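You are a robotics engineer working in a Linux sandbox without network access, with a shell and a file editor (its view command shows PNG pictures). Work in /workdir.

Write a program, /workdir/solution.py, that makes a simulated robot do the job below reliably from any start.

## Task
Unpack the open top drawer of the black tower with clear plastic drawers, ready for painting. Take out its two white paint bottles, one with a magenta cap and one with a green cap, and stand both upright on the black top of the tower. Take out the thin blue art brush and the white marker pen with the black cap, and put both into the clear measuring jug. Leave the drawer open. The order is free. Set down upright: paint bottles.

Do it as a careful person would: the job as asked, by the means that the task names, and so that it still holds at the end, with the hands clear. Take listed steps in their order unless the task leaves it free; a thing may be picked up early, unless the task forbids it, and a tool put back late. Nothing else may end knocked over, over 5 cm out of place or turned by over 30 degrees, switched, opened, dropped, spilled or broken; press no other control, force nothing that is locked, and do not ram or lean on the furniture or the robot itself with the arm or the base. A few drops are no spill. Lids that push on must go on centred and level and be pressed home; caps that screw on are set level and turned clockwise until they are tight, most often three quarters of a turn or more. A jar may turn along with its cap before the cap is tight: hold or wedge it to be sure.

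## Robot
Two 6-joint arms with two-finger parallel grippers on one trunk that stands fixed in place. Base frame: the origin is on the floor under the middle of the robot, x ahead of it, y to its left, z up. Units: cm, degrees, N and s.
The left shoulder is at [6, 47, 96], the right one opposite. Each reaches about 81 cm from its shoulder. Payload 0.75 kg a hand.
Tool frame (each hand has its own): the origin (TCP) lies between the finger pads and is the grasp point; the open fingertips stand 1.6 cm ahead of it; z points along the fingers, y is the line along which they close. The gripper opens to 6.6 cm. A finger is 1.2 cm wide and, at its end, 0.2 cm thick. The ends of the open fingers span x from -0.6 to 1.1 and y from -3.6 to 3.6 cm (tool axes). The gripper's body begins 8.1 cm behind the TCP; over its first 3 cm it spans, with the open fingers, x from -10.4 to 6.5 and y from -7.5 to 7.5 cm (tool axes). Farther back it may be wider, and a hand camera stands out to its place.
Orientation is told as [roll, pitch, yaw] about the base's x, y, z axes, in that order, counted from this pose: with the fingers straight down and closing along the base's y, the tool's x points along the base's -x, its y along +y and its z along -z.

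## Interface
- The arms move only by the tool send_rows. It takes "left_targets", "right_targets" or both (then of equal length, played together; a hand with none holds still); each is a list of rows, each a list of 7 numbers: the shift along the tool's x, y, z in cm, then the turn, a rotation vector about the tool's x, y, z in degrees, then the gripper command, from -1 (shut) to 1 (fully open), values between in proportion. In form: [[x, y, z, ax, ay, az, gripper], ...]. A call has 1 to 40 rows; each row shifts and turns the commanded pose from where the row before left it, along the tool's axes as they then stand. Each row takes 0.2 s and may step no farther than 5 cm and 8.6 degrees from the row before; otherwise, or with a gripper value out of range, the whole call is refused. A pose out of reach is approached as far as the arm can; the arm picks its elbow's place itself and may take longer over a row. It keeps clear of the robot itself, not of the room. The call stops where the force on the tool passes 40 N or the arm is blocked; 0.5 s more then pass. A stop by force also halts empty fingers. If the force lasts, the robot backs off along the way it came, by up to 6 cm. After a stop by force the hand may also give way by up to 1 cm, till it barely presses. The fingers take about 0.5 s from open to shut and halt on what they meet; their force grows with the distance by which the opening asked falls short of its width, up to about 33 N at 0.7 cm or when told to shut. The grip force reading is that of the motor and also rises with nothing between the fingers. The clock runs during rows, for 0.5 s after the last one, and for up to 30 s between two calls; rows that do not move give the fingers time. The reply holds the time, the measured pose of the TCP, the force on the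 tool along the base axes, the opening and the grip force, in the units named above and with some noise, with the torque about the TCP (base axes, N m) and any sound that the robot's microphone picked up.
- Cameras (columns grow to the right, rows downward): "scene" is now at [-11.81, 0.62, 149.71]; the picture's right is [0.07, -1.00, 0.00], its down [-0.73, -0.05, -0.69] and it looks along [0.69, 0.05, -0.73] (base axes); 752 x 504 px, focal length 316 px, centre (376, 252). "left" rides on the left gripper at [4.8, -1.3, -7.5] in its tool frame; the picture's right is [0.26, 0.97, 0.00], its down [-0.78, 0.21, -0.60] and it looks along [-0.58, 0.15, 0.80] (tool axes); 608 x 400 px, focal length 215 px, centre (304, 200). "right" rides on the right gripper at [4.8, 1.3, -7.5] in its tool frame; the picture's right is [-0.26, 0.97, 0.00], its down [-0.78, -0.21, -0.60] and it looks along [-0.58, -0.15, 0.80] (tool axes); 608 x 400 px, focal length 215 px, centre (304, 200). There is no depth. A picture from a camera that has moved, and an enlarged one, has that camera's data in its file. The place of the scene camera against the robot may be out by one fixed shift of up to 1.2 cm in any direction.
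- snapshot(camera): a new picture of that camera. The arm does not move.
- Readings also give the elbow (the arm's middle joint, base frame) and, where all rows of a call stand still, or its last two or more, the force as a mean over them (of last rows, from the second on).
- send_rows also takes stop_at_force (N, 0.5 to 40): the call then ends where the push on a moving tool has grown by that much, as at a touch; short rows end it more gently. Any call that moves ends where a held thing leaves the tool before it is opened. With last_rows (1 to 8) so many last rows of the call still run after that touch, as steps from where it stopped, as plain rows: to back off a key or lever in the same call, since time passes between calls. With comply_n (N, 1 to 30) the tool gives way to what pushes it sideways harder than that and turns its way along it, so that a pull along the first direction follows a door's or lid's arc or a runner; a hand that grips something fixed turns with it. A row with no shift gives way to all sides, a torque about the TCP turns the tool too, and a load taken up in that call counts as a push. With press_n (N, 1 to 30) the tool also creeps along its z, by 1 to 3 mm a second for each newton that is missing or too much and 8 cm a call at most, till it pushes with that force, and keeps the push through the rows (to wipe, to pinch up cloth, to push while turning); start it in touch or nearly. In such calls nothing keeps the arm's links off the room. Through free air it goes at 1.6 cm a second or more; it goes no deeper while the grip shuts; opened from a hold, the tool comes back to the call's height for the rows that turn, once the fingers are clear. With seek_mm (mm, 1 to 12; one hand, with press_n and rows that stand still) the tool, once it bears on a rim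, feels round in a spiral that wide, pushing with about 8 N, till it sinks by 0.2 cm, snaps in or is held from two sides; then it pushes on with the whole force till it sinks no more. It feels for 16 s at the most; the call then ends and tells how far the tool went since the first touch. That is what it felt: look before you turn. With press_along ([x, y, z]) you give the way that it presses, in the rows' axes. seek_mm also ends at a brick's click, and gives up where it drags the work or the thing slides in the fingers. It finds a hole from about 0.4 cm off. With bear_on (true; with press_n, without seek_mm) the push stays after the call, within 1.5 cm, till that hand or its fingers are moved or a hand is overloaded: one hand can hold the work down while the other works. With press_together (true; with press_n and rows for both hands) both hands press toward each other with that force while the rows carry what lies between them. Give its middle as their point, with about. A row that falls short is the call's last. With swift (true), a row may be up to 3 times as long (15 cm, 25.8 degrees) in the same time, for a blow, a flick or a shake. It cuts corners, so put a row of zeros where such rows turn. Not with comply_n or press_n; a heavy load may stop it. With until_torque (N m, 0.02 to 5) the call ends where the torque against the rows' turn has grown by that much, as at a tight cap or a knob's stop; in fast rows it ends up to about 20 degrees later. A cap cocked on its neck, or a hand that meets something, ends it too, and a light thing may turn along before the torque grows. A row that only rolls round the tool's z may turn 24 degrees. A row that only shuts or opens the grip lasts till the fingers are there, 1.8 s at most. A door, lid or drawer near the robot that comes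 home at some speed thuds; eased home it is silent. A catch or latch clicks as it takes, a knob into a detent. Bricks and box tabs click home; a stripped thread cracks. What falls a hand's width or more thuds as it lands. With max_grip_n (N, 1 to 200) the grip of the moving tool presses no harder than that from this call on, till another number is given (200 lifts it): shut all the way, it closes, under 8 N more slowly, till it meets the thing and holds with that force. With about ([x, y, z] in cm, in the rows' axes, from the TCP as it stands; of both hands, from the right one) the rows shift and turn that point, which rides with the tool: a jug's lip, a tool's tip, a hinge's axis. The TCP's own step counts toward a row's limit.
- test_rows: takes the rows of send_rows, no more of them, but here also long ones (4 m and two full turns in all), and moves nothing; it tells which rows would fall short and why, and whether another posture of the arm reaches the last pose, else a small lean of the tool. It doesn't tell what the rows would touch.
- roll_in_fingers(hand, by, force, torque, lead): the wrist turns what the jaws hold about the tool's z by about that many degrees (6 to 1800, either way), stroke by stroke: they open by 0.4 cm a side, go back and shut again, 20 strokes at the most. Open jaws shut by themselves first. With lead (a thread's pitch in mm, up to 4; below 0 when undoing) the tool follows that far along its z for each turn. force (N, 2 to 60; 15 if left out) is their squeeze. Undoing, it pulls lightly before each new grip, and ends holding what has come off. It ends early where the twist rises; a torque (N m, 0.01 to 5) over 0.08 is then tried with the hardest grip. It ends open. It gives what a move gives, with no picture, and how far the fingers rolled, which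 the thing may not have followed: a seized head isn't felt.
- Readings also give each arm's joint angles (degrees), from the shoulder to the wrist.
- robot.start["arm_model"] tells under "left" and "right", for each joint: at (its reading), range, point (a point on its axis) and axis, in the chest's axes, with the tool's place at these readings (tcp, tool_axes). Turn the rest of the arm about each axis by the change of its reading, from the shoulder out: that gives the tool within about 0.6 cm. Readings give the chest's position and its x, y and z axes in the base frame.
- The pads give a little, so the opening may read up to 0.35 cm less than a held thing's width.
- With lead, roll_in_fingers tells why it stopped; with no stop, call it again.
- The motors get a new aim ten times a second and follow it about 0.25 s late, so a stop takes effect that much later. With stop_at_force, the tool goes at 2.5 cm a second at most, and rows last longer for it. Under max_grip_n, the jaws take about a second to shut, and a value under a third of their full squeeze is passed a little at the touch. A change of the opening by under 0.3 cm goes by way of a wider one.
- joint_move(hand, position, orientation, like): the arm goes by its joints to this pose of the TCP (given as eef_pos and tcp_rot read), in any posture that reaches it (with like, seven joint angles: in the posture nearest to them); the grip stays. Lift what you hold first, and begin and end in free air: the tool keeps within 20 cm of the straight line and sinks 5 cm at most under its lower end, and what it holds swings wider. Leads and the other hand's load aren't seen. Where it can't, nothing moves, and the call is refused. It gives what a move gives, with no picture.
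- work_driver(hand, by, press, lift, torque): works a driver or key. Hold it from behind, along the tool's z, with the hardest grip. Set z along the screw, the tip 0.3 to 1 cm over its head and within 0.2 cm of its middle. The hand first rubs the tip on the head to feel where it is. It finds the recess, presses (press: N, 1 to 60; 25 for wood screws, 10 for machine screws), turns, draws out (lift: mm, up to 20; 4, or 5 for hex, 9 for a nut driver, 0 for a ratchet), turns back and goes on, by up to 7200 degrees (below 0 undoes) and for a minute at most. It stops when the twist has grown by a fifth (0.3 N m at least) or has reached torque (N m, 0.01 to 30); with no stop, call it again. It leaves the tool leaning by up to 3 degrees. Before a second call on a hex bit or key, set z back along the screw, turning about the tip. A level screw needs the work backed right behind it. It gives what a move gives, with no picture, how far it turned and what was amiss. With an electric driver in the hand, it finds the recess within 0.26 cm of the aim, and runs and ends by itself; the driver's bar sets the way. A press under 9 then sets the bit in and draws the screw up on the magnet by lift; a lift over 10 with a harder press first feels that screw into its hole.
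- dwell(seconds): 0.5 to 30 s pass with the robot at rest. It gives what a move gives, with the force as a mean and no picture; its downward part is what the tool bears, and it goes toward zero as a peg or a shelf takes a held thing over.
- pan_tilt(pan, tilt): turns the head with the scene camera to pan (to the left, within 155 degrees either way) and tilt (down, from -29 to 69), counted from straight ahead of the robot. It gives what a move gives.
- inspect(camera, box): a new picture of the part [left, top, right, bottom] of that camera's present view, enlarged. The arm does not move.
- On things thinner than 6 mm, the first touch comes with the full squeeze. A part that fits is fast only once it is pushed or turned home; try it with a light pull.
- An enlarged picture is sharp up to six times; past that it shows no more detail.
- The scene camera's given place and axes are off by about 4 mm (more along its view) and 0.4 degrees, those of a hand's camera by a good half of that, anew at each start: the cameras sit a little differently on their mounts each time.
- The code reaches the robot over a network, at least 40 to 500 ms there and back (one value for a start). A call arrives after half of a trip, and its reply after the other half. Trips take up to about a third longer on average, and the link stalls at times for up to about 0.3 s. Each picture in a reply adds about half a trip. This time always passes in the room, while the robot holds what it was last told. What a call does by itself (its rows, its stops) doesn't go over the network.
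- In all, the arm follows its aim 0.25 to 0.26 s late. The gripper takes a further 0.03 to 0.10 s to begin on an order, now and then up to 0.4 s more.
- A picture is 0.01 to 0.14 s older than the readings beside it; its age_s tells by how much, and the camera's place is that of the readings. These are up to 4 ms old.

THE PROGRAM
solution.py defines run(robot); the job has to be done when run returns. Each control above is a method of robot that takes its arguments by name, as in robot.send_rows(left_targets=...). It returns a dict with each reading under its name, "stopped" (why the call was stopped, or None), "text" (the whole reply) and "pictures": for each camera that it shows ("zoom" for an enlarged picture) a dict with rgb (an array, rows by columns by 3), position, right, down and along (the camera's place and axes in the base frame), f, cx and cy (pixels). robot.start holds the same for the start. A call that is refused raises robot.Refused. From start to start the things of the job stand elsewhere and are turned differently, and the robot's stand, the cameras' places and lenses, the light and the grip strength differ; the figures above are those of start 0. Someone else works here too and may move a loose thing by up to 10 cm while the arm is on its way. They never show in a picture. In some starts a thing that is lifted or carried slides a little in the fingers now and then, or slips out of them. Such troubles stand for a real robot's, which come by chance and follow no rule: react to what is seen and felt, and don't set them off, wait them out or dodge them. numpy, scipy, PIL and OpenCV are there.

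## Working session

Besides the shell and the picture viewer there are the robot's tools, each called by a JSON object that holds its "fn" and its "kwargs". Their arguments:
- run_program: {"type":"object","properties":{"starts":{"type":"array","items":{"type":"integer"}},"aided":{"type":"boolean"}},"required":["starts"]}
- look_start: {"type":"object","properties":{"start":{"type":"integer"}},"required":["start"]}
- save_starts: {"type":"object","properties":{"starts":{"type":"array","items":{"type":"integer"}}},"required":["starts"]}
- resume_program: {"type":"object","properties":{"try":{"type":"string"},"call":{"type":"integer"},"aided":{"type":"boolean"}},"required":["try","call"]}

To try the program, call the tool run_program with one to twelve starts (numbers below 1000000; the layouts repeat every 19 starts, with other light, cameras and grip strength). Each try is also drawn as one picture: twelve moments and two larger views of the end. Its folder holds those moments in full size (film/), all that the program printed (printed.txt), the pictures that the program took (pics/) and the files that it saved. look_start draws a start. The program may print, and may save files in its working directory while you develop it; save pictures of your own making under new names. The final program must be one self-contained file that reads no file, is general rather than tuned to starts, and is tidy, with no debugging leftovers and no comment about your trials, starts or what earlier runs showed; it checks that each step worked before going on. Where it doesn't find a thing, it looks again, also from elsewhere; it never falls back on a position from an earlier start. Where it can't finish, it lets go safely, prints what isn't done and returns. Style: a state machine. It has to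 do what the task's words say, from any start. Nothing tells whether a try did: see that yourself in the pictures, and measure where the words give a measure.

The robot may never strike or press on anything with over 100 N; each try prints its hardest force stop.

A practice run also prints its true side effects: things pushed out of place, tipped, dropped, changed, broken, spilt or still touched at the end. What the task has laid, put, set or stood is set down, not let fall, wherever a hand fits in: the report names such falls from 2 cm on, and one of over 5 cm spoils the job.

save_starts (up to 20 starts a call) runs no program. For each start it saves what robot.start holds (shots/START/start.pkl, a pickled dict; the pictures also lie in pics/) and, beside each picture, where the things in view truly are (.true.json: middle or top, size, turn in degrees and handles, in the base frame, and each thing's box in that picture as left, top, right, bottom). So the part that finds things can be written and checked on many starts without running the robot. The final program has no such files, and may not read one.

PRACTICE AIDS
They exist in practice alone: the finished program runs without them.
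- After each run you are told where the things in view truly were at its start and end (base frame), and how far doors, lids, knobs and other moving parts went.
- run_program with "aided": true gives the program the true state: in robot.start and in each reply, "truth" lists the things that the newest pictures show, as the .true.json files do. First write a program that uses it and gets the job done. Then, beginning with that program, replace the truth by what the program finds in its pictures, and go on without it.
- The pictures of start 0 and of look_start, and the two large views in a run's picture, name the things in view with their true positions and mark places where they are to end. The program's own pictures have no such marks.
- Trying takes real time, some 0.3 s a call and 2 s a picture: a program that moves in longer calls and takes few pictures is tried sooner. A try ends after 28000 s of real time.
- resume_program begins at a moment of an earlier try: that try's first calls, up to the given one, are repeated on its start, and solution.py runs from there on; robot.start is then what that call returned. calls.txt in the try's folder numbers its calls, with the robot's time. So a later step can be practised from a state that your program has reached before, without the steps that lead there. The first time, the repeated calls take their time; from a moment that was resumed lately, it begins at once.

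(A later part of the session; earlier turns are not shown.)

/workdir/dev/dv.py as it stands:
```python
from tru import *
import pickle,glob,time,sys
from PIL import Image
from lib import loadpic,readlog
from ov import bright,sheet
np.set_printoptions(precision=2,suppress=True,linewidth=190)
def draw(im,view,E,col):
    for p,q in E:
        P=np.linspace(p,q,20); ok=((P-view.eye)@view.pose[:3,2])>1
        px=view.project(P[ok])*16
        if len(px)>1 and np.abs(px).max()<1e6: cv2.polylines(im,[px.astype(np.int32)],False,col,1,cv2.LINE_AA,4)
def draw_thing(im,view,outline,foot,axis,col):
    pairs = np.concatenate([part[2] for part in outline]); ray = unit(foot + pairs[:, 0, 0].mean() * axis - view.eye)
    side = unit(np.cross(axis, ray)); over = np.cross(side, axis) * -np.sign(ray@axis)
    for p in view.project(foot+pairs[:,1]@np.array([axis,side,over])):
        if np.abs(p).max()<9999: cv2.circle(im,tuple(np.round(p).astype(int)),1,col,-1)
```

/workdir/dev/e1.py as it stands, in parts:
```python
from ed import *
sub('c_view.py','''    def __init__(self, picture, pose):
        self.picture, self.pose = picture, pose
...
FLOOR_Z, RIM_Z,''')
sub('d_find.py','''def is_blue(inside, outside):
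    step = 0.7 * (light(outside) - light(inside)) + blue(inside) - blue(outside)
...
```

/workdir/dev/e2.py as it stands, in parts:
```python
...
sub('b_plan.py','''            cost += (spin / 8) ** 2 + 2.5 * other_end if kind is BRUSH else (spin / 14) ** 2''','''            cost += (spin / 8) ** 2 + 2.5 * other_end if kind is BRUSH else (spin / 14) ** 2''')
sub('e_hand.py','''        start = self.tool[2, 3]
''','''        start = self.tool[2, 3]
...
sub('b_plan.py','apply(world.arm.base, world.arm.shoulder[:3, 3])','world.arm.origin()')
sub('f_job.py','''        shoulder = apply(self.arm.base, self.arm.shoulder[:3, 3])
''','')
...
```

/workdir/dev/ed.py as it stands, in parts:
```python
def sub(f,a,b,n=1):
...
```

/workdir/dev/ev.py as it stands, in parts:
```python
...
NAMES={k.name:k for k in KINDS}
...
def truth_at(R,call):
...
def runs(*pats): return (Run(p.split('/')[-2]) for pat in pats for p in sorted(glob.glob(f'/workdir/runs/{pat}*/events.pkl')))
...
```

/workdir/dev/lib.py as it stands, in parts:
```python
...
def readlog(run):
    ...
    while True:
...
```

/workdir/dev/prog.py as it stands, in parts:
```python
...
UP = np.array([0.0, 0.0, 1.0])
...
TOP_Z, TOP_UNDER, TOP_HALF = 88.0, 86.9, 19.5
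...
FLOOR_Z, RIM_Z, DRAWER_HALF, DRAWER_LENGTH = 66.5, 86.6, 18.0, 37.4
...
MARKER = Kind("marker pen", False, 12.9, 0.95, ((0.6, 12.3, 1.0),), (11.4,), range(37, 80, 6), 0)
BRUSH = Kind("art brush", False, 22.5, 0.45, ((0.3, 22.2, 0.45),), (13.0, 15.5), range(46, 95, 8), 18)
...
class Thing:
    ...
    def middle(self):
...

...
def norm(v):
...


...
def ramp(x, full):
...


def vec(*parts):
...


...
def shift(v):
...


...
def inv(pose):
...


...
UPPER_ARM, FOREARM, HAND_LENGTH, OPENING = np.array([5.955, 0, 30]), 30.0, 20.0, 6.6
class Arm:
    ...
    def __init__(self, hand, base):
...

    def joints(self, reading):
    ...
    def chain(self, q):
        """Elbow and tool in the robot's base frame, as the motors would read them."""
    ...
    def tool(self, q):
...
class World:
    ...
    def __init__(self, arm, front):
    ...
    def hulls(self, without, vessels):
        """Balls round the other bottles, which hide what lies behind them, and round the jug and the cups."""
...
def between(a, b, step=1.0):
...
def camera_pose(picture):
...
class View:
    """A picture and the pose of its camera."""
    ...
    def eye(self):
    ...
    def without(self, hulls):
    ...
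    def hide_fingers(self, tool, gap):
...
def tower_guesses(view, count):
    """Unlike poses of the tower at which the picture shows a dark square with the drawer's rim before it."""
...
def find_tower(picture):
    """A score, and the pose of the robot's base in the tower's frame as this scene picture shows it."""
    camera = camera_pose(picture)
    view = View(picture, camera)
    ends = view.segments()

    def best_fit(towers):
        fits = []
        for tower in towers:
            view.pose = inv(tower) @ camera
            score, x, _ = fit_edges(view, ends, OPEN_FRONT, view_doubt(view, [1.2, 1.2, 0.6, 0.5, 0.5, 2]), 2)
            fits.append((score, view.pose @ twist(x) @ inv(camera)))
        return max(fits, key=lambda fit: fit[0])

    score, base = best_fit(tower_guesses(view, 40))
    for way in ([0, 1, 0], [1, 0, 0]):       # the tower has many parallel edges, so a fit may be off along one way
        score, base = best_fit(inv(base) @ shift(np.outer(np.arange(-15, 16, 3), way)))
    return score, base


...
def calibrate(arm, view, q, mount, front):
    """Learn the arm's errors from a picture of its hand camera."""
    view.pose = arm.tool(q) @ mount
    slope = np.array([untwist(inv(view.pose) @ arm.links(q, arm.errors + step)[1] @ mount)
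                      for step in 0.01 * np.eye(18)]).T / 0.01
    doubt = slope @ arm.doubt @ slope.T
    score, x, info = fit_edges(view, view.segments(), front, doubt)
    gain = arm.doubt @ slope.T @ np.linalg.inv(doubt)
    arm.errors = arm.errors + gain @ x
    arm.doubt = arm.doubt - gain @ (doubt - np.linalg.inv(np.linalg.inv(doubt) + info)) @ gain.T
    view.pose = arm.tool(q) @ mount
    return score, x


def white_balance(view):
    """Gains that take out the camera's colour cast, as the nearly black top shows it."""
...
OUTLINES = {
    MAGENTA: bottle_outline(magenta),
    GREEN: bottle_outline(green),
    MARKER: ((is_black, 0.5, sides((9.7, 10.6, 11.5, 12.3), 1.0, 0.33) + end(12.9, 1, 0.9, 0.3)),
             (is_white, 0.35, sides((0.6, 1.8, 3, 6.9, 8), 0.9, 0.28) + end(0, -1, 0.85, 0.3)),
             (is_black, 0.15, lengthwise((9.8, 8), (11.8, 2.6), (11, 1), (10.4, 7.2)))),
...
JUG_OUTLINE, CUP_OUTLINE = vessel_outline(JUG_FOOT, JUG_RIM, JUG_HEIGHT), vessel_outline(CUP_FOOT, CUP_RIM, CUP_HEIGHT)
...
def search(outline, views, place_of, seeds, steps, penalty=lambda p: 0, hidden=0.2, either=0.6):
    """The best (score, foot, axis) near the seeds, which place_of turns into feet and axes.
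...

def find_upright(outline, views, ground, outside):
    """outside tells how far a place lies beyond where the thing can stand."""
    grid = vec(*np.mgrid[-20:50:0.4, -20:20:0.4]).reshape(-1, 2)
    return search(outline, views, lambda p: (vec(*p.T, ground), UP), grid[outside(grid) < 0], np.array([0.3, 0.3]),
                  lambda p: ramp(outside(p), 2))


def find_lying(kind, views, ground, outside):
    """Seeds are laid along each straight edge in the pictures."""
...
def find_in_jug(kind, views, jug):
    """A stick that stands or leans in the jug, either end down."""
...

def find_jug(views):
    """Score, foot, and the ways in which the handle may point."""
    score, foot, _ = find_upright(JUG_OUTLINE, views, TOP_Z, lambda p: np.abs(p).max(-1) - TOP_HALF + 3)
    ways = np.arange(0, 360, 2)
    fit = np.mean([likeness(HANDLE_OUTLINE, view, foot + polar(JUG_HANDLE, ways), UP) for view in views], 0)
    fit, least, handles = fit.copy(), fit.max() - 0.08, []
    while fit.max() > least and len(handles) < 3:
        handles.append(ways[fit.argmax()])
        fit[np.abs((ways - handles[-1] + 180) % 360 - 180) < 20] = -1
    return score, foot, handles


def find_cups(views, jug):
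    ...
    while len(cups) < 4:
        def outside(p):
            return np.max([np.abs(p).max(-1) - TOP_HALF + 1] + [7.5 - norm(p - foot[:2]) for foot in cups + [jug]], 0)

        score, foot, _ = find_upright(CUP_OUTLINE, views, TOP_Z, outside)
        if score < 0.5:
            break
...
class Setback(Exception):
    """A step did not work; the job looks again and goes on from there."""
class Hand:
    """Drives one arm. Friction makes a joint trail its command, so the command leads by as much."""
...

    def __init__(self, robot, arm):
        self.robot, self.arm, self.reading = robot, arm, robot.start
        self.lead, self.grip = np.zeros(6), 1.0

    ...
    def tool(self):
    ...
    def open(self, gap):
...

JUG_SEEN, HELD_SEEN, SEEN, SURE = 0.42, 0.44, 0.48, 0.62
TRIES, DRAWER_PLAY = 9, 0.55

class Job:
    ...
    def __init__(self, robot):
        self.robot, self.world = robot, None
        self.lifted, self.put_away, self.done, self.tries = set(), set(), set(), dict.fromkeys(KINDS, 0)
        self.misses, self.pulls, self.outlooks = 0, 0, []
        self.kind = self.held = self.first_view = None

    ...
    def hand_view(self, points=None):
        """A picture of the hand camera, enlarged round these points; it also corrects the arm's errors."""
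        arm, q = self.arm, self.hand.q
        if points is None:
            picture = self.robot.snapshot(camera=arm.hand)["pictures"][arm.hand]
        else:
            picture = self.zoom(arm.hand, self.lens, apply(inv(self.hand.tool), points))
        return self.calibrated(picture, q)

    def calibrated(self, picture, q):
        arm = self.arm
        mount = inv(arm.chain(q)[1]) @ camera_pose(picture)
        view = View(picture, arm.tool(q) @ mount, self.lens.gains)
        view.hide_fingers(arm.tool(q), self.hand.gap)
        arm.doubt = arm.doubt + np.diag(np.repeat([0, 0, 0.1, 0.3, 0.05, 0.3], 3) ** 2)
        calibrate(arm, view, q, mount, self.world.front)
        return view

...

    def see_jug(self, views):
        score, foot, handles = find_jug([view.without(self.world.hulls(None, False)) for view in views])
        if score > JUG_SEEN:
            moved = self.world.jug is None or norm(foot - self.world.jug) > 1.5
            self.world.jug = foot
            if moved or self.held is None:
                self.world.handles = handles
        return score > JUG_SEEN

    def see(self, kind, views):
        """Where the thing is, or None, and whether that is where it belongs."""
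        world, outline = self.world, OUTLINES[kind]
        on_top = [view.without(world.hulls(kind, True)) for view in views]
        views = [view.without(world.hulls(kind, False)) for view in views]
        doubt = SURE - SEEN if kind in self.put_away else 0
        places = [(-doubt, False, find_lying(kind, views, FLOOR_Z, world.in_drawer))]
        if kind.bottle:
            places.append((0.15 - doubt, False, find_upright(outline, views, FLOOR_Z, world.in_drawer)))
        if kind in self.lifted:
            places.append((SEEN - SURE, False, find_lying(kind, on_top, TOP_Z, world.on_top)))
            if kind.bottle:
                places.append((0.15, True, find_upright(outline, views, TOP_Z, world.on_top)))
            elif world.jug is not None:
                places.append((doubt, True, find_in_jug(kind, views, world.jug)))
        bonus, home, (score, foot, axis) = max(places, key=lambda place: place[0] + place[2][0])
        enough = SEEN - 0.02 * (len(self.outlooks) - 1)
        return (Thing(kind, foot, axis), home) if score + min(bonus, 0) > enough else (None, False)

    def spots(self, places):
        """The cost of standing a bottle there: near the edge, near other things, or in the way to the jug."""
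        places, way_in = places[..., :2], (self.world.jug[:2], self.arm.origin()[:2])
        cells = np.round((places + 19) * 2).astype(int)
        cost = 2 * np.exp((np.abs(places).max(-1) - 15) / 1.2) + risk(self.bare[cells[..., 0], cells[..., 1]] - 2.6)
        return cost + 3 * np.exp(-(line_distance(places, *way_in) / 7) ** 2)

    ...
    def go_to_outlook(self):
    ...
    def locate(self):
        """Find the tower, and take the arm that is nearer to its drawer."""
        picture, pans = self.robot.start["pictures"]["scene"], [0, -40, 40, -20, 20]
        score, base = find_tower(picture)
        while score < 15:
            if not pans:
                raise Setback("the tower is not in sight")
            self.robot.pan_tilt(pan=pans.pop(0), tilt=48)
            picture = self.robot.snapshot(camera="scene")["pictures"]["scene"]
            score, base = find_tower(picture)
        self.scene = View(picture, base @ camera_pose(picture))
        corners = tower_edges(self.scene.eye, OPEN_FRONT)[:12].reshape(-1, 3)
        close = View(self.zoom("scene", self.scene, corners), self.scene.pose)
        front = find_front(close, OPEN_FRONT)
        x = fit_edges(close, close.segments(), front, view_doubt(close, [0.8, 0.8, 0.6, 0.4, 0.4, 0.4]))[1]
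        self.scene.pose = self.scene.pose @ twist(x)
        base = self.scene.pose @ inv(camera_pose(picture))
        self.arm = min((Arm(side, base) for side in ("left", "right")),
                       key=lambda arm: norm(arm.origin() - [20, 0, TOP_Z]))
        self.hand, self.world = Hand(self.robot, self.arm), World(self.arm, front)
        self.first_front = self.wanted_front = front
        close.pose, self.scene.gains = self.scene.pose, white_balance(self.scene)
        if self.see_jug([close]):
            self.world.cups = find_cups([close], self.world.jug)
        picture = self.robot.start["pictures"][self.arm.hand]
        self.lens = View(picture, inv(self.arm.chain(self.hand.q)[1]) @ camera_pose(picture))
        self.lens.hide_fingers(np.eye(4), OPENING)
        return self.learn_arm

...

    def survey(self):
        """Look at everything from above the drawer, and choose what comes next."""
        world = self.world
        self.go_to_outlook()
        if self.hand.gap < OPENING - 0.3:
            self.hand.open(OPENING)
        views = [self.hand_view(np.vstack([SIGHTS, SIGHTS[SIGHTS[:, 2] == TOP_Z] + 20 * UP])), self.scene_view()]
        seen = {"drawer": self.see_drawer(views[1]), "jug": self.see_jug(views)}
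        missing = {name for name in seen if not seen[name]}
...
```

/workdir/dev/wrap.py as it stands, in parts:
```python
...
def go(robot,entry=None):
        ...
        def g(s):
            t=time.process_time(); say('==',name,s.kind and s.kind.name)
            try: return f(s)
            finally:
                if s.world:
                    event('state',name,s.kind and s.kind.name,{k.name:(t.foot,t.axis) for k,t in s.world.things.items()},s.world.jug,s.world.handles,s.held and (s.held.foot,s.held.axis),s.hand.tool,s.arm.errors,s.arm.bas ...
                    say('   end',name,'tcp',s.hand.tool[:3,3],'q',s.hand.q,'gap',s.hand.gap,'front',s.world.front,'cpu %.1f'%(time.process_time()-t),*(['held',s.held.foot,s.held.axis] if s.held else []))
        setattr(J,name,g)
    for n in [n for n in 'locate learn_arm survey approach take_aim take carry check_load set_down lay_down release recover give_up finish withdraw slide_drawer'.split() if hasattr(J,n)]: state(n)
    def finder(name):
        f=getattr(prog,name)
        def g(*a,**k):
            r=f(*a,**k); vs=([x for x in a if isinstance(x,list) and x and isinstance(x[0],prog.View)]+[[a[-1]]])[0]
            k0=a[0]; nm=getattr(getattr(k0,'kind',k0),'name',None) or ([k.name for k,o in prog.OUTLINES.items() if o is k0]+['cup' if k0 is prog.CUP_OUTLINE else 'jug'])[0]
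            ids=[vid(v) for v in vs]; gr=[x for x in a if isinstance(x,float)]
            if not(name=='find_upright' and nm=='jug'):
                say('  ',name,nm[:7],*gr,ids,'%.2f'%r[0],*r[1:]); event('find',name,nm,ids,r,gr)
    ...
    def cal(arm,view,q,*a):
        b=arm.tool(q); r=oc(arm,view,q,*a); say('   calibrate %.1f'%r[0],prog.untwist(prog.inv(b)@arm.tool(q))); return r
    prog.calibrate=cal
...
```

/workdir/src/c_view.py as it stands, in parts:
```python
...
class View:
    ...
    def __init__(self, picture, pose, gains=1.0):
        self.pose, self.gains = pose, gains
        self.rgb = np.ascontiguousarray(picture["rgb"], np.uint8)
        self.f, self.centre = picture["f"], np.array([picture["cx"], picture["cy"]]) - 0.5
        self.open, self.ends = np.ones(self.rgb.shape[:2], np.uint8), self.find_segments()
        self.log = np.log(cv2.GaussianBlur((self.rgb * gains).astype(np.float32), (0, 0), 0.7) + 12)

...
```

```bash
cd /workdir/dev; python3 t_injug.py 021 022 023 024; grep -n "find_jug\|==\|find_in_jug\|find_held" ../runs/024_start214/trace.txt | tail -40
```

```text
('art brush', 'OUT') 18 [0.17 0.17 0.21 0.21 0.21 0.24 0.29] 0.21(215) 0.21(212) 0.21(224) 0.23(200) 0.29(200)
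('art brush', 'in good') 52 [0.56 0.57 0.65 0.72 0.8  0.87 0.93] 0.56(224) 0.57(224) 0.57(202) 0.57(222) 0.58(51)
('art brush', 'in, off') 2 [0.53 0.54 0.58 0.63 0.68 0.71 0.72] 0.53(202) 0.72(210)
('jug', 'free', '<1') 316 [0.54 0.65 0.83 0.86 0.88 0.92 0.99] 0.54(214) 0.56(214) 0.59(207) 0.59(207) 0.61(204)
('jug', 'held', '<1') 405 [0.27 0.44 0.59 0.76 0.78 0.81 0.86] 0.27(214) 0.28(206) 0.28(206) 0.28(216) 0.29(202)
('jug', 'held', '<2') 1 [0.28 0.28 0.28 0.28 0.28 0.28 0.28] 0.28(107)
('jug', 'held', 'OFF') 12 [0.26 0.26 0.27 0.28 0.42 0.43 0.44] 0.30(209) 0.41(214) 0.43(214) 0.43(214) 0.44(214)
('marker pen', 'OUT') 8 [0.31 0.31 0.36 0.4  0.43 0.49 0.52] 0.38(39) 0.42(210) 0.43(96) 0.43(77) 0.52(214)
('marker pen', 'in good') 137 [0.54 0.61 0.68 0.75 0.83 0.89 1.01] 0.54(112) 0.57(212) 0.57(202) 0.58(96) 0.58(112)
127:[88]    find_jug jug [18, 19] 0.44 [ 8.42  4.21 88.  ] [np.int64(94)]
131:[88] == carry marker pen
134:[90] == check_load marker pen
136:[92]    find_held marker  [20, 21] 0.64 [ 12.92  -6.88 111.63] [-0.46  0.8  -0.39]
137:[92]    find_jug jug [20, 21] 0.44 [14.95 12.95 88.  ] [np.int64(186)]
141:[92] == carry marker pen
144:[93] == check_load marker pen
146:[95]    find_held marker  [22, 23] 0.63 [ 13.17   6.42 117.79] [-0.03  0.33 -0.94]
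147:[95]    find_jug jug [22, 23] 0.43 [14.96 12.96 88.  ] [np.int64(186)]
151:[95] == carry marker pen
154:[96] == check_load marker pen
156:[98]    find_held marker  [24, 25] 0.66 [ 13.63  10.11 108.34] [ 0.3   0.05 -0.95]
157:[98]    find_jug jug [24, 25] 0.43 [14.92 12.93 88.  ] [np.int64(186)]
161:[98] == set_down marker pen
163:[104] == survey marker pen
165:[108]    find_jug jug [26, 27] 0.54 [ 8.45  4.85 88.  ] [np.int64(90)]
176:[108]    find_in_jug marker  [26, 27] 0.31 [  6.02   0.2  101.66] [-0.07  0.13 -0.99]
179:[108] == survey marker pen
181:[111]    find_jug jug [28, 29] 0.67 [ 8.99  4.77 88.  ] [np.int64(94), np.int64(26), np.int64(128)]
192:[111]    find_in_jug marker  [28, 29] 0.52 [11.04  0.88 88.9 ] [-0.29  0.03  0.96]
195:[111] == approach art brush
198:[114] == take_aim art brush
203:[115] == take art brush
207:[127] == carry art brush
210:[128] == check_load art brush
212:[130]    find_held art bru [31, 32] 0.49 [25.66 -8.9  90.24] [-0.09  0.84  0.53]
213:[130]    find_jug jug [31, 32] 0.49 [ 8.78  4.57 88.  ] [np.int64(94)]
217:[130] == carry art brush
220:[131] == check_load art brush
222:[133]    find_held art bru [33, 34] 0.74 [  9.85   0.81 105.85] [0.19 0.34 0.92]
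223:[133]    find_jug jug [33, 34] 0.43 [ 8.42  4.2  88.  ] [np.int64(96)]
227:[133] == carry art brush
230:[134] == check_load art brush
232:[136]    find_held art bru [35, 36] 0.68 [ 9.99  5.18 93.2 ] [-0.06  0.04  1.  ]
233:[136]    find_jug jug [35, 36] 0.41 [14.86 12.86 88.  ] [np.int64(186)]
237:[136] == set_down art brush
239:[141] == survey art brush
241:[145]    find_jug jug [37, 38] 0.56 [ 8.93  4.64 88.  ] [np.int64(94), np.int64(20)]
252:[145]    find_in_jug marker  [37, 38] 0.32 [13.25  3.78 88.9 ] [-0.41  0.05  0.91]
255:[145]    find_in_jug art bru [37, 38] 0.65 [12.51  3.42 88.9 ] [-0.51  0.18  0.84]
```

```bash
cd /workdir/dev; cat > t_ontop.py <<'E'
from ev import *
S={}
for R in runs(*sys.argv[1:]):
    if R.start==213: continue
    for e in R.ev:
        if e[1]!='find' or e[2]!='find_lying': continue
        T,jug,cups=truth_at(R,e[0])
        k=NAMES[e[3]]; t=T.get(k)
        if t is None or len(e[4])<2: continue
        good=e[5][1] is not None and norm(Thing(k,*e[5][1:]).middle()-t.middle())<2.5
        S.setdefault((k.name,e[6][0],'good' if good else 'OFF'),[]).append((e[5][0],R.start))
for k in sorted(S):
    v=sorted(S[k]); x=np.array([a for a,b in v]); print(k,len(v),np.percentile(x,[0,5,25,50,75,95,100]).round(2),' '.join('%.2f(%d)'%a for a in (v[-5:] if k[-1] in('OUT','OFF') else v[:5])))
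E
python3 t_ontop.py 021 022 023 024; python3 ev.py 024_start214 26,27,28,29
```

```text
('art brush', 66.5, 'OFF') 57 [0.06 0.07 0.14 0.19 0.2  0.24 0.24] 0.23(221) 0.24(201) 0.24(87) 0.24(224) 0.24(108)
('art brush', 66.5, 'good') 218 [0.58 0.71 0.8  0.88 0.94 0.99 1.01] 0.58(51) 0.58(51) 0.59(51) 0.59(51) 0.60(51)
('art brush', 88.0, 'OFF') 69 [0.29 0.3  0.31 0.31 0.31 0.33 0.34] 0.33(219) 0.33(200) 0.33(224) 0.33(211) 0.34(87)
('art brush', 88.0, 'good') 3 [0.53 0.53 0.54 0.56 0.57 0.58 0.58] 0.53(200) 0.56(200) 0.58(200)
('green paint bottle', 66.5, 'OFF') 275 [0.16 0.19 0.21 0.24 0.51 0.7  0.77] 0.73(207) 0.74(201) 0.74(201) 0.76(218) 0.77(218)
('green paint bottle', 88.0, 'OFF') 190 [0.27 0.41 0.53 0.6  0.66 0.72 0.75] 0.73(96) 0.74(220) 0.74(206) 0.74(206) 0.75(206)
('magenta paint bottle', 66.5, 'OFF') 275 [0.16 0.2  0.21 0.24 0.31 0.66 0.69] 0.67(87) 0.68(125) 0.68(208) 0.68(125) 0.69(218)
('magenta paint bottle', 88.0, 'OFF') 234 [0.26 0.6  0.68 0.73 0.77 0.83 0.86] 0.85(39) 0.85(39) 0.85(39) 0.86(39) 0.86(39)
('marker pen', 66.5, 'OFF') 140 [0.19 0.22 0.23 0.26 0.3  0.35 0.38] 0.36(125) 0.36(87) 0.36(125) 0.38(107) 0.38(218)
('marker pen', 66.5, 'good') 135 [0.65 0.77 0.88 0.9  0.93 0.95 0.96] 0.65(96) 0.70(210) 0.72(96) 0.73(202) 0.74(219)
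('marker pen', 88.0, 'OFF') 143 [0.27 0.29 0.3  0.32 0.36 0.44 0.53] 0.45(212) 0.46(224) 0.47(224) 0.48(214) 0.53(51)
('marker pen', 88.0, 'good') 2 [0.42 0.42 0.42 0.42 0.42 0.42 0.42] 0.42(214) 0.42(214)
```

View /workdir/v/a.png

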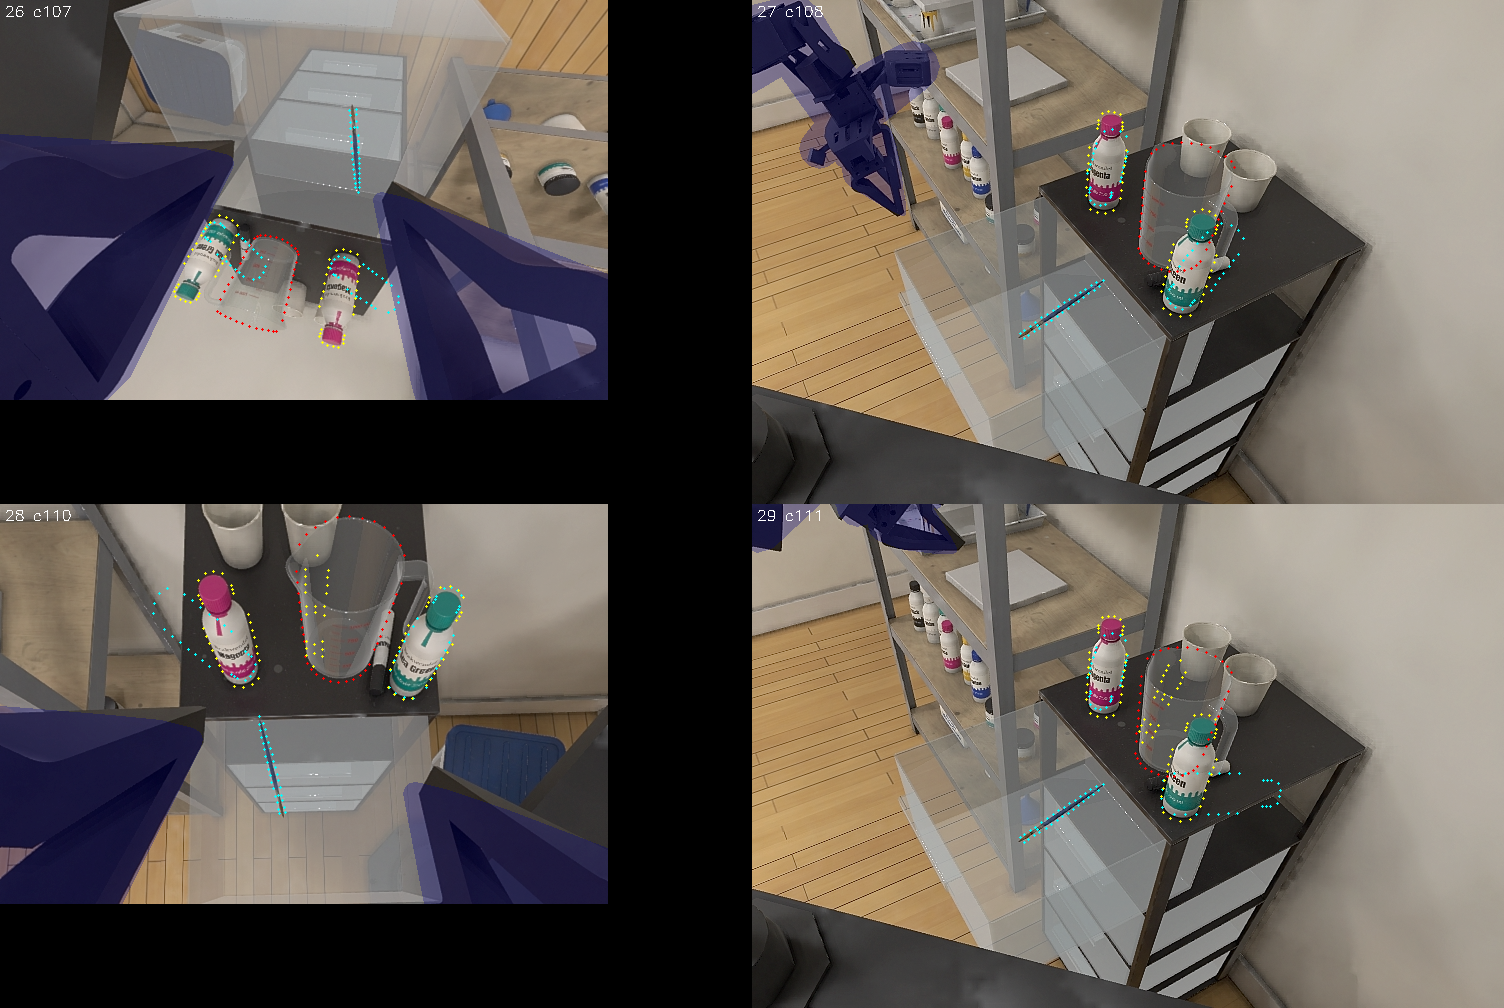

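```bash
cd /workdir/dev; rm -rf ../src_v6; cp -r ../src ../src_v6; python3 - <<'E'
from ed import *
sub('d_find.py','''def find_upright(outline, views, ground, outside):
    """outside tells how far a place lies beyond where the thing can stand."""
    grid = vec(*np.mgrid[-20:50:0.4, -20:20:0.4]).reshape(-1, 2)
    return search(outline, views, lambda p: (vec(*p.T, ground), UP), grid[outside(grid) < 0], np.array([0.3, 0.3]),
                  lambda p: ramp(outside(p), 2))
''','''def find_upright(outline, views, ground, outside, doubt=lambda p: 0):
    """outside tells how far a place lies beyond where the thing can stand."""
    grid = vec(*np.mgrid[-20:50:0.4, -20:20:0.4]).reshape(-1, 2)
    return search(outline, views, lambda p: (vec(*p.T, ground), UP), grid[outside(grid) < 0], np.array([0.3, 0.3]),
                  lambda p: ramp(outside(p), 2) + doubt(p))
''')
sub('d_find.py','''def find_jug(views):
    """Score, foot, and the ways in which the handle may point."""
    score, foot, _ = find_upright(JUG_OUTLINE, views, TOP_Z, lambda p: np.abs(p).max(-1) - TOP_HALF + 3)
''','''def free_top(edge, others, apart):
    """How far a place is too near the edge of the top, or too near one of these others."""
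    return lambda p: np.max([np.abs(p).max(-1) - TOP_HALF + edge] + [apart - norm(p - x[:2]) for x in others], 0)


def find_jug(views, last, bottles):
    """Score, foot, and the ways in which the handle may point. Away from its last place it must show more plainly."""
    score, foot, _ = find_upright(JUG_OUTLINE, views, TOP_Z, free_top(3, bottles, 6),
                                  lambda p: 0 if last is None else 0.11 * ramp(norm(p - last[:2]) - 1.2, 1.5))
''')
sub('d_find.py','''        def outside(p):
            return np.max([np.abs(p).max(-1) - TOP_HALF + 1] + [7.5 - norm(p - foot[:2]) for foot in cups + [jug]], 0)

        score, foot, _ = find_upright(CUP_OUTLINE, views, TOP_Z, outside)
''','''        score, foot, _ = find_upright(CUP_OUTLINE, views, TOP_Z, free_top(1, cups + [jug], 7.5))
''')
between('f_job.py','    def see_jug(','    def spots(','''    def see_jug(self, views):
        world = self.world
        bottles = [world.things[kind].foot for kind in self.done if kind.bottle]
        score, foot, handles = find_jug([view.without(world.hulls(None, False)) for view in views], world.jug, bottles)
        if score > JUG_SEEN:
            if world.jug is None or norm(foot - world.jug) > 1.5 or self.held is None:
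                world.handles = handles
            world.jug = foot
        return score > JUG_SEEN

    def see(self, kind, views):
        """Where the thing is, or None, and whether that is where it belongs."""
        world, outline = self.world, OUTLINES[kind]
        on_top = [view.without(world.hulls(kind, True)) for view in views]
        views = [view.without(world.hulls(kind, False)) for view in views]
        doubt = SURE - SEEN if kind in self.put_away else 0
        places = [(-doubt, False, find_lying(kind, views, FLOOR_Z, world.in_drawer))]
        if kind.bottle:
            places.append((0.15 - doubt, False, find_upright(outline, views, FLOOR_Z, world.in_drawer)))
        if kind in self.lifted:
            places.append(((SEEN - SURE) * (kind is not BRUSH), False, find_lying(kind, on_top, TOP_Z, world.on_top)))
            if kind.bottle:
                places.append((0.15, True, find_upright(outline, views, TOP_Z, world.on_top)))
            elif world.jug is not None:
                places.append((doubt, True, find_in_jug(kind, views, world.jug)))
        bonus, home, (score, foot, axis) = max(places, key=lambda place: place[0] + place[2][0])
        enough = IN_JUG[kind] if home and kind in IN_JUG else SEEN - 0.02 * (len(self.outlooks) - 1)
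        return (Thing(kind, foot, axis), home) if score + min(bonus, 0) > enough else (None, False)

''')
sub('f_job.py','''JUG_SEEN, HELD_SEEN, SEEN, SURE = 0.42, 0.44, 0.48, 0.62
''','''TOWER_SEEN, JUG_SEEN, HELD_SEEN, SEEN, SURE = 15, 0.42, 0.44, 0.48, 0.62
IN_JUG = {MARKER: 0.56, BRUSH: 0.45}        # the jug's own streaks look somewhat like the marker
''')
sub('f_job.py','''        self.robot, self.world = robot, None
''','''        self.robot, self.world = robot, None
        self.sighting, self.pans = robot.start, [0, -30, 30, -15, 15, -50, 50]
''')
sub('f_job.py','''        picture, pans = self.robot.start["pictures"]["scene"], [0, -40, 40, -20, 20]
        score, base = find_tower(picture)
        while score < 15:
            if not pans:
                raise Setback("the tower is not in sight")
            self.robot.pan_tilt(pan=pans.pop(0), tilt=48)
            picture = self.robot.snapshot(camera="scene")["pictures"]["scene"]
            score, base = find_tower(picture)
''','''        picture, start = self.sighting["pictures"]["scene"], self.robot.start
        score, base = find_tower(picture)
        if score < TOWER_SEEN:
            return self.turn_head
''')
sub('f_job.py','Hand(self.robot, self.arm), World','Hand(self.robot, self.arm, self.sighting), World')
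between('f_job.py','''        picture = self.robot.start["pictures"][self.arm.hand]''','    def survey(','''        picture = start["pictures"][self.arm.hand]
        self.lens = View(picture, inv(self.arm.chain(self.arm.joints(start))[1]) @ camera_pose(picture))
        self.lens.hide_fingers(np.eye(4), OPENING)
        return self.learn_arm

    def turn_head(self):
        """Look for the tower again, with the head turned another way."""
        self.world = None
        if not self.pans:
            raise Setback("the tower is not in sight")
        self.robot.pan_tilt(pan=self.pans.pop(0), tilt=48)
        self.sighting = self.robot.snapshot(camera="scene")
        return self.locate

    def learn_arm(self):
        """Look at the tower from unlike postures, which shows whether it is there, and the errors of the arm."""
        fits = []
        for _ in range(3):
            self.go_to_outlook()
            view = self.hand_view()
            self.lens.gains = white_balance(view)
            fits.append(view.fit)
        self.outlooks = []
        return self.survey if np.mean(fits) > TOWER_SEEN - 1 else self.turn_head

''')
between('f_job.py','''        return self.calibrated(picture, q)''','''        mount = inv(arm.chain(q)[1]) @ camera_pose(picture)''','')
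sub('f_job.py','''        calibrate(arm, view, q, mount, self.world.front)
''','''        view.fit = calibrate(arm, view, q, mount, self.world.front)
''')
sub('c_view.py','''    """Learn the arm's errors from a picture of its hand camera."""''','''    """Learn the arm's errors from a picture of its hand camera. Returns how well the tower fits the picture."""''')
sub('c_view.py','''    view.pose = arm.tool(q) @ mount
    return score, x
''','''    view.pose = arm.tool(q) @ mount
    return score
''')
sub('c_view.py','tower_guesses(view, 40)','tower_guesses(view, 30)')
sub('e_hand.py','''    def __init__(self, robot, arm):
        self.robot, self.arm, self.reading = robot, arm, robot.start''','''    def __init__(self, robot, arm, reading):
        self.robot, self.arm, self.reading = robot, arm, reading''')
s=open('wrap.py').read()
s=s.replace("'   calibrate %.1f'%r[0]","'   calibrate %.1f'%r").replace("'locate learn_arm","'locate turn_head learn_arm")
open('wrap.py','w').write(s)
E
python3 build.py; sed -n '/def hand_view/,/def see_drawer/p' prog.py; grep -h -A3 "== learn_arm" ../runs/02[1-4]*/trace.txt | grep calibrate | awk '{print $3}' | paste - - - | awk '{print ($1+$2+$3)/3}' | sort -n | head -8 | tr '\n' ' '; python3 - <<'E'
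from dv import *
L=readlog('024_start214')
print([ (l[1],list(l[3].keys())) for l in L if l[1]=='snapshot'][0])
E
cat lib.py | head -40; cat sol_wrap.py
```

```text
1668 lines
    def hand_view(self, points=None):
        """A picture of the hand camera, enlarged round these points; it also corrects the arm's errors."""
        arm, q = self.arm, self.hand.q
        if points is None:
            picture = self.robot.snapshot(camera=arm.hand)["pictures"][arm.hand]
        else:
            picture = self.zoom(arm.hand, self.lens, apply(inv(self.hand.tool), points))
        mount = inv(arm.chain(q)[1]) @ camera_pose(picture)
        view = View(picture, arm.tool(q) @ mount, self.lens.gains)
        view.hide_fingers(arm.tool(q), self.hand.gap)
        arm.doubt = arm.doubt + np.diag(np.repeat([0, 0, 0.1, 0.3, 0.05, 0.3], 3) ** 2)
        view.fit = calibrate(arm, view, q, mount, self.world.front)
        return view

    def see_drawer(self, view):
11.1333 19.0667 19.4 19.7 20.3 20.5 20.6 21.1333 ('snapshot', ['stopped', 'text', 'taken', 'truth'])
import json, pickle, numpy as np, cv2
from scipy.spatial.transform import Rotation as Rot
from PIL import Image
R0=np.diag([-1.,1,-1])
def rpy2R(r): return Rot.from_euler('xyz',r,degrees=True).as_matrix()@R0
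def R2rpy(R): return Rot.from_matrix(R@R0).as_euler('xyz',degrees=True)
def loadpic(p):
    d=json.load(open(p[:-4]+'.json')); d['rgb']=np.array(Image.open(p).convert('RGB')); return d
class Cam:
    def __init__(s,d):
        s.p=np.array(d['position'],float); M=np.array([d['right'],d['down'],d['along']],float).T
        u,_,vt=np.linalg.svd(M); s.R=u@vt; s.f=d['f']; s.c=np.array([d['cx'],d['cy']],float); s.rgb=d.get('rgb')
    def proj(s,P):
        q=(np.asarray(P,float)-s.p)@s.R
        return q[...,:2]/q[...,2:]*s.f+s.c
    def ray(s,px):
        px=np.asarray(px,float); d=np.concatenate([(px-s.c)/s.f,np.ones(px.shape[:-1]+(1,))],-1)@s.R.T
        return d/np.linalg.norm(d,axis=-1,keepdims=True)
    def atz(s,px,z):
        d=s.ray(px); return s.p+d*((z-s.p[2])/d[...,2])[...,None]
    def moved(s,x):
        import copy; c=copy.copy(s); c.p=s.p+x[:3]; c.R=Rot.from_rotvec(np.radians(x[3:6])).as_matrix()@s.R; return c
def tower(start):
    o,a=(np.array([55,-48.3,0]),90) if start%19==1 else (np.array([66,-2.3,0]),135)
    R=Rot.from_euler('z',a,degrees=True).as_matrix()
    return o,R
def in_tower(cam,start):
    import copy; o,R=tower(start); c=copy.copy(cam); c.p=R.T@(cam.p-o); c.R=R.T@cam.R; return c
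def Rx(a): return Rot.from_euler('x',a,degrees=True).as_matrix()
def Ry(a): return Rot.from_euler('y',a,degrees=True).as_matrix()
def Rz(a): return Rot.from_euler('z',a,degrees=True).as_matrix()
TOOL=np.array([[0,0,1],[0,1,0],[-1,0,0.]])
SH={'left':np.array([6,47,96.]),'right':np.array([6,-47,96.])}
SG={'left':np.array([-1,1,1,-1,1,-1.]),'right':np.ones(6)}
LO=np.array([-175,-104,2,-175,-105,-175.]);HI=np.array([175,70,178,175,126,175.])
def q_of(r,hand): return np.array(r[hand+'_joint angles'])[[0,1,3,4,5,6]]*SG[hand]
def fk(hand,q):
    R1=Rz(q[0]); e=SH[hand]+R1@Ry(q[1])@np.array([5.955,0,30]); R3=R1@Ry(q[1]+q[2]-90); w=e+30*R3[:,0]
    R=R3@Rx(q[3])@Ry(q[4])@Rx(q[5])@TOOL
    return w+20*R[:,2],R,e,w
import sys
sys.path.insert(0,'/workdir/dev')
import wrap
def run(robot):
    wrap.go(robot)
```

```bash
cd /workdir/dev; python3 - <<'E'
from ed import *
sub('f_job.py','''        self.sighting, self.pans = robot.start, [0, -30, 30, -15, 15, -50, 50]
''','''        self.reading, self.picture = robot.start, robot.start["pictures"]["scene"]
        self.pans = [0, -30, 30, -15, 15, -50, 50]
''')
sub('f_job.py','picture, start = self.sighting["pictures"]["scene"], self.robot.start','picture, start = self.picture, self.robot.start')
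sub('f_job.py','Hand(self.robot, self.arm, self.sighting)','Hand(self.robot, self.arm, self.reading)')
sub('f_job.py','''        self.robot.pan_tilt(pan=self.pans.pop(0), tilt=48)
        self.sighting = self.robot.snapshot(camera="scene")
''','''        self.reading = self.robot.pan_tilt(pan=self.pans.pop(0), tilt=48)
        self.picture = self.robot.snapshot(camera="scene")["pictures"]["scene"]
''')
sub('c_view.py','self.pose, self.gains = pose, gains','self.pose, self.gains, self.fit = pose, gains, 0.0')
E
python3 build.py
cat > ../solution.py <<'E'
import sys
sys.path.insert(0,'/workdir/dev')
import wrap, prog, numpy as np
def run(robot):
    # test of the second look: spoil the first tower fit
    f=prog.find_tower; n=[0]
    def g(p):
        s,b=f(p); n[0]+=1; print('tower',s)
        if n[0]==1: b=prog.shift([0,8.5,0])@b
        return s,b
    prog.find_tower=g
    wrap.go(robot)
E
```

```text
1669 lines
```

{"fn": "run_program", "kwargs": {"starts": [213,214,229], "aided": true}}

```text
start 213: the program ran to its end; ended at 1220 s after 337 calls; force stops 13, the hardest at 45 N; side effects: tower drawer4 was changed; picture: runs/025_start213/film.png
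truly, at the start (base frame, cm): magenta paint bottle middle [24.7, 18.5, 73.9], turned 21.0 degrees; plastic drawer tower top top [66.0, -2.3, 88.0], turned -135.0 degrees; sea green paint bottle middle [57.6, 22.3, 73.9], turned 57.0 degrees; art brush middle [47.3, 12.0, 67.0], turned 122.0 degrees; measuring jug middle [61.9, 13.2, 95.2], turned -141.0 degrees; marker pen middle [34.7, 20.5, 67.5], turned 135.0 degrees; lid middle [24.7, 18.5, 80.8], turned 21.0 degrees
truly, at the end (base frame, cm): magenta paint bottle middle [51.8, -1.6, 95.4], turned 151.0 degrees; sea green paint bottle middle [65.1, 14.8, 73.9], turned 57.0 degrees; art brush middle [55.1, 4.2, 67.0], turned 122.0 degrees; measuring jug middle [61.9, 13.2, 95.2], turned -141.0 degrees; marker pen middle [42.2, 13.1, 67.5], turned 135.0 degrees
truly, parts that move: tower's top drawer slides from 0 (shut) to 304 (open) mm: 280 at the start, 172.4 to 280.6 on the way, 182.4 at the end; tower's second drawer slides from 0 (shut) to 304 (open) mm: 0 at the start, 0 to 0 on the way, 0 at the end
s blocked (hand on something outside); the commanded pose is now the measured one
approach: stopped in row 40 (left hand): the arm was blocked (hand on something outside); the commanded pose is now the measured one
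approach: stopped in row 40 (left hand): the arm was blocked (hand on something outside); the commanded pose is now the measured one
take: stopped in row 7 (left hand): the arm was blocked (forearm on something outside); the commanded pose is now the measured one
take: stopped in row 7 (left hand): the force on the tool passed its limit at 40 N (the readings are from after the stop); the commanded pose is now the measured one
approach: stopped in row 23 (left hand): the arm was blocked (hand on something outside); the commanded pose is now the measured one
approach: stopped in row 28 (left hand): the arm was blocked (hand on something outside); the commanded pose is now the measured one
approach: stopped in row 18 (left hand): the force on the tool passed its limit at 42 N (the readings are from after the stop); the commanded pose is now the measured one
approach: stopped in row 18 (left hand): the force on the tool passed its limit at 40 N (the readings are from after the stop); the commanded pose is now the measured one
approach: stopped in row 17 (left hand): the force on the tool passed its limit at 41 N (the readings are from after the stop); the commanded pose is now the measured one
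approach: stopped in row 24 (left hand): the force on the tool passed its limit at 45 N (the readings are from after the stop); the commanded pose is now the measured one
approach: stopped in row 12 (left hand): the force on the tool passed its limit at 40 N (the readings are from after the stop); the commanded pose is now the measured one
approach: stopped in row 7 (left hand): the force on the tool passed its limit at 40 N (the readings are from after the stop); the commanded pose is now the measured one
approach: stopped in row 13 (left hand): the force on the tool passed its limit at 43 N (the readings are from after the stop); the commanded pose is now the measured one
approach: stopped in row 8 (left hand): the force on the tool passed its limit at 44 N (the readings are from after the stop); the commanded pose is now the measured one
approach: stopped in row 16 (left hand): the force on the tool passed its limit at 40 N (the readings are from after the stop); the commanded pose is now the measured one
Not done: green paint bottle, marker pen, art brush

start 214: the program ran to its end; ended at 436 s after 152 calls; force stops 0; side effects: none; picture: runs/025_start214/film.png
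truly, at the start (base frame, cm): magenta paint bottle middle [37.1, 5.9, 73.9], turned 170.0 degrees; plastic drawer tower top top [66.0, -2.3, 88.0], turned -135.0 degrees; sea green paint bottle middle [40.5, 31.3, 73.9], turned -37.0 degrees; art brush middle [57.1, 18.0, 67.0], turned 148.0 degrees; measuring jug middle [55.4, -0.6, 95.2], turned -135.0 degrees; marker pen middle [34.7, 20.5, 67.5], turned 135.0 degrees; lid middle [37.1, 5.9, 80.8], turned 170.0 degrees; lid middle [40.5, 31.3, 80.8], turned -37.0 degrees
truly, at the end (base frame, cm): magenta paint bottle middle [61.7, 13.0, 95.4], turned -142.0 degrees; plastic drawer tower top top [66.0, -2.3, 88.0], turned -135.0 degrees; sea green paint bottle middle [45.3, -2.8, 95.4], turned -177.0 degrees; art brush middle [56.3, -1.4, 97.7], turned -82.0 degrees; measuring jug middle [55.4, -0.6, 95.2], turned -135.0 degrees; marker pen middle [57.9, -1.1, 95.1], turned 49.0 degrees; lid middle [45.3, -2.8, 102.2], turned -177.0 degrees; lid middle [61.7, 13.0, 102.2], turned -142.0 degrees; marker cap middle [56.2, 0.4, 90.6], turned 49.0 degrees; tower's top drawer middle [45.7, 17.9, 72.9], slid to 27.82 (shut 0.0, open 30.4)
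truly, parts that move: tower's top drawer slides from 0 (shut) to 304 (open) mm: 280 at the start, 278.2 to 280.2 on the way, 278.2 at the end; tower's second drawer slides from 0 (shut) to 304 (open) mm: 0 at the start, 0 to 0 on the way, 0 at the end
tower 25.777582363803496
tower 25.684892030142162
All four things are in their places.

start 229: the program ran to its end; ended at 470 s after 198 calls; force stops 0; side effects: none; picture: runs/025_start229/film.png
truly, at the start (base frame, cm): magenta paint bottle middle [44.2, -28.7, 73.9], turned -67.0 degrees; plastic drawer tower top top [55.0, -48.3, 88.0], turned -180.0 degrees; sea green paint bottle middle [63.0, -22.3, 73.9], turned -117.0 degrees; art brush middle [55.5, -19.9, 67.0], turned 90.0 degrees; measuring jug middle [47.0, -41.8, 95.2], turned 8.0 degrees; marker pen middle [49.1, -10.0, 67.5], turned 90.0 degrees; lid middle [44.2, -28.7, 80.8], turned -67.0 degrees
truly, at the end (base frame, cm): magenta paint bottle middle [43.7, -60.3, 95.4], turned -22.0 degrees; sea green paint bottle middle [67.6, -37.6, 95.4], turned -118.0 degrees; art brush middle [41.6, -39.1, 99.6], turned 143.0 degrees; measuring jug middle [47.0, -41.8, 95.2], turned 9.0 degrees; marker pen middle [47.0, -42.8, 94.1], turned -136.0 degrees; marker cap middle [48.8, -44.1, 98.7], turned -136.0 degrees; lid middle [43.7, -60.3, 102.2], turned -22.0 degrees; lid middle [67.6, -37.6, 102.2], turned -118.0 degrees
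truly, parts that move: tower's top drawer slides from 0 (shut) to 304 (open) mm: 280 at the start, 279.8 to 304.2 on the way, 281 at the end; tower's second drawer slides from 0 (shut) to 304 (open) mm: 0 at the start, 0 to 0 on the way, 0 at the end
tower 27.60803753352641
tower 27.034390594896465
All four things are in their places.
```

```bash
cd /workdir/dev; for s in 213 214 229; do echo $s; head -30 ../runs/025_start$s/trace.txt | grep -v find_ | cut -c1-170; done; grep calibrate ../runs/025_start213/trace.txt | awk '{printf "%s ",$3}'; echo; grep -h calibrate ../runs/02[34]*[^3]/trace.txt | awk '{print $3}' | sort -n | awk '{a[NR]=$1} END{print a[1],a[int(NR*.01)],a[int(NR*.05)],a[int(NR*.25)],a[int(NR*.5)]}'
```

```text
213
[0] == locate None
[1]    end locate tcp [ 46.4   16.71 122.33] q [-48.8  -0.8  60.4   0.1 120.9 -48.7] gap 6.6 front 47.2 cpu 9.0
[1] == learn_arm None
[3]    calibrate 16.5 [-0.04  0.68  1.09 -0.52 -1.77 -1.23]
[5]    calibrate 15.4 [-0.07 -0.58 -0.59  3.48  2.58  1.84]
[8]    calibrate 14.4 [-0.52 -0.54  0.63  0.77 -0.95  0.81]
[8]    end learn_arm tcp [ 43.06  16.91 126.65] q [-73.9 -14.9  78.8  42.6  88.2 150.6] gap 6.6 front 47.2 cpu 3.2
[8] == survey None
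[10]    calibrate 16.6 [-0.11 -0.08 -0.05  0.3  -0.56 -0.55]
[11]    end survey tcp [ 44.21   5.36 110.13] q [-32.2  -8.7  92.1   1.1  88.6  15.6] gap 6.6 front 47.2 cpu 4.2
[11] == survey None
[14]    calibrate 18.9 [ 0.09 -0.09  0.01 -0.01  0.04  0.2 ]
214
[0] == locate None
[1]    end locate tcp [ 39.92  18.47 121.7 ] q [-49.4  12.7  42.2  -0.  125.5 -49.4] gap 6.59 front 47.2 cpu 9.1
[1] == learn_arm None
[3]    calibrate 15.9 [ 0.11 -0.59  0.79  0.07 -0.52  3.28]
[6]    calibrate 13.8 [-1.09 -1.02 -0.16  4.09 -2.54  0.57]
[9]    calibrate 5.9 [ 0.72 -0.05 -0.64  0.37  3.2  -0.95]
[9]    end learn_arm tcp [ 43.55  22.1  130.  ] q [-80.6 -16.3  76.7  45.3  88.8 151.5] gap 6.59 front 47.2 cpu 3.4
[9] == turn_head None
[11] == locate None
[12]    end locate tcp [ 43.27  13.82 129.73] q [-80.6 -16.3  76.6  45.3  88.8 151.5] gap 6.59 front 47.2 cpu 9.5
[12] == learn_arm None
[14]    calibrate 25.3 [ 0.41  0.18  0.55 -4.01  0.44  2.77]
[16]    calibrate 20.7 [-1.15  0.12  0.2   4.75 -2.03 -0.09]
[19]    calibrate 23.4 [-0.49  0.06 -0.38 -1.23  1.15 -0.13]
[19]    end learn_arm tcp [ 41.92  16.17 127.19] q [-79.4 -11.5  74.7  40.6  89.3 150.5] gap 6.59 front 47.2 cpu 3.2
[19] == survey None
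[21]    calibrate 28.1 [ 0.08 -0.16  0.03  0.11 -0.08  0.  ]
229
[0] == locate None
[1]    end locate tcp [ 17.44  35.4  121.77] q [ 36.2  -7.3  67.7  -0.3 119.9  36. ] gap 6.59 front 47.2 cpu 8.6
[1] == learn_arm None
[3]    calibrate 18.7 [-0.55 -1.62 -0.74  0.84  2.99 -0.54]
[6]    calibrate 12.8 [-0.54 -0.62  0.11  2.34 -4.91 -0.58]
[8]    calibrate 9.0 [ 0.84  0.12  0.56 -0.45  1.71 -0.2 ]
[8]    end learn_arm tcp [16.31 32.35 98.61] q [  72.3   -5.   156.2 -104.6   74.6  -24.4] gap 6.59 front 47.2 cpu 2.5
[8] == turn_head None
[10] == locate None
[11]    end locate tcp [18.28 23.75 98.2 ] q [  72.3   -5.   156.2 -104.7   74.5  -24.4] gap 6.59 front 47.2 cpu 9.8
[11] == learn_arm None
[14]    calibrate 20.8 [ 0.28  0.33  0.82  0.01  2.25 -0.59]
[17]    calibrate 24.8 [-0.24  0.17  0.12  0.49 -3.08  0.77]
[20]    calibrate 18.2 [-0.03  0.13  0.1  -0.04 -0.36 -0.05]
[20]    end learn_arm tcp [ 25.91  36.11 132.03] q [ 90.2 -15.9  63.3 -43.7 107.6 160.7] gap 6.59 front 47.2 cpu 3.2
[20] == survey None
[22]    calibrate 21.4 [ 0.12 -0.08  0.08 -0.1   0.21 -0.17]
16.5 15.4 14.4 16.6 18.9 1.4 12.6 7.4 16.0 15.4 7.5 17.3 7.7 15.8 15.7 5.9 1.3 2.1 14.6 9.3 14.9 11.1 15.5 11.4 15.2 13.1 14.0 11.8 15.8 13.2 14.3 4.6 13.6 12.5 13.5 11.4 12.1 10.7 4.0 12.2 5.8 12.3 11.4 11.1 11.7 11.2 13.0 13.0 15.1 9.7 12.9 11.7 15.8 10.1 13.3 15.1 11.8 11.7 13.5 9.8 15.3 14.6 11.7 12.5 16.7 11.8 13.5 12.7 
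0.0 0.0 0.8 5.6 12.6
```

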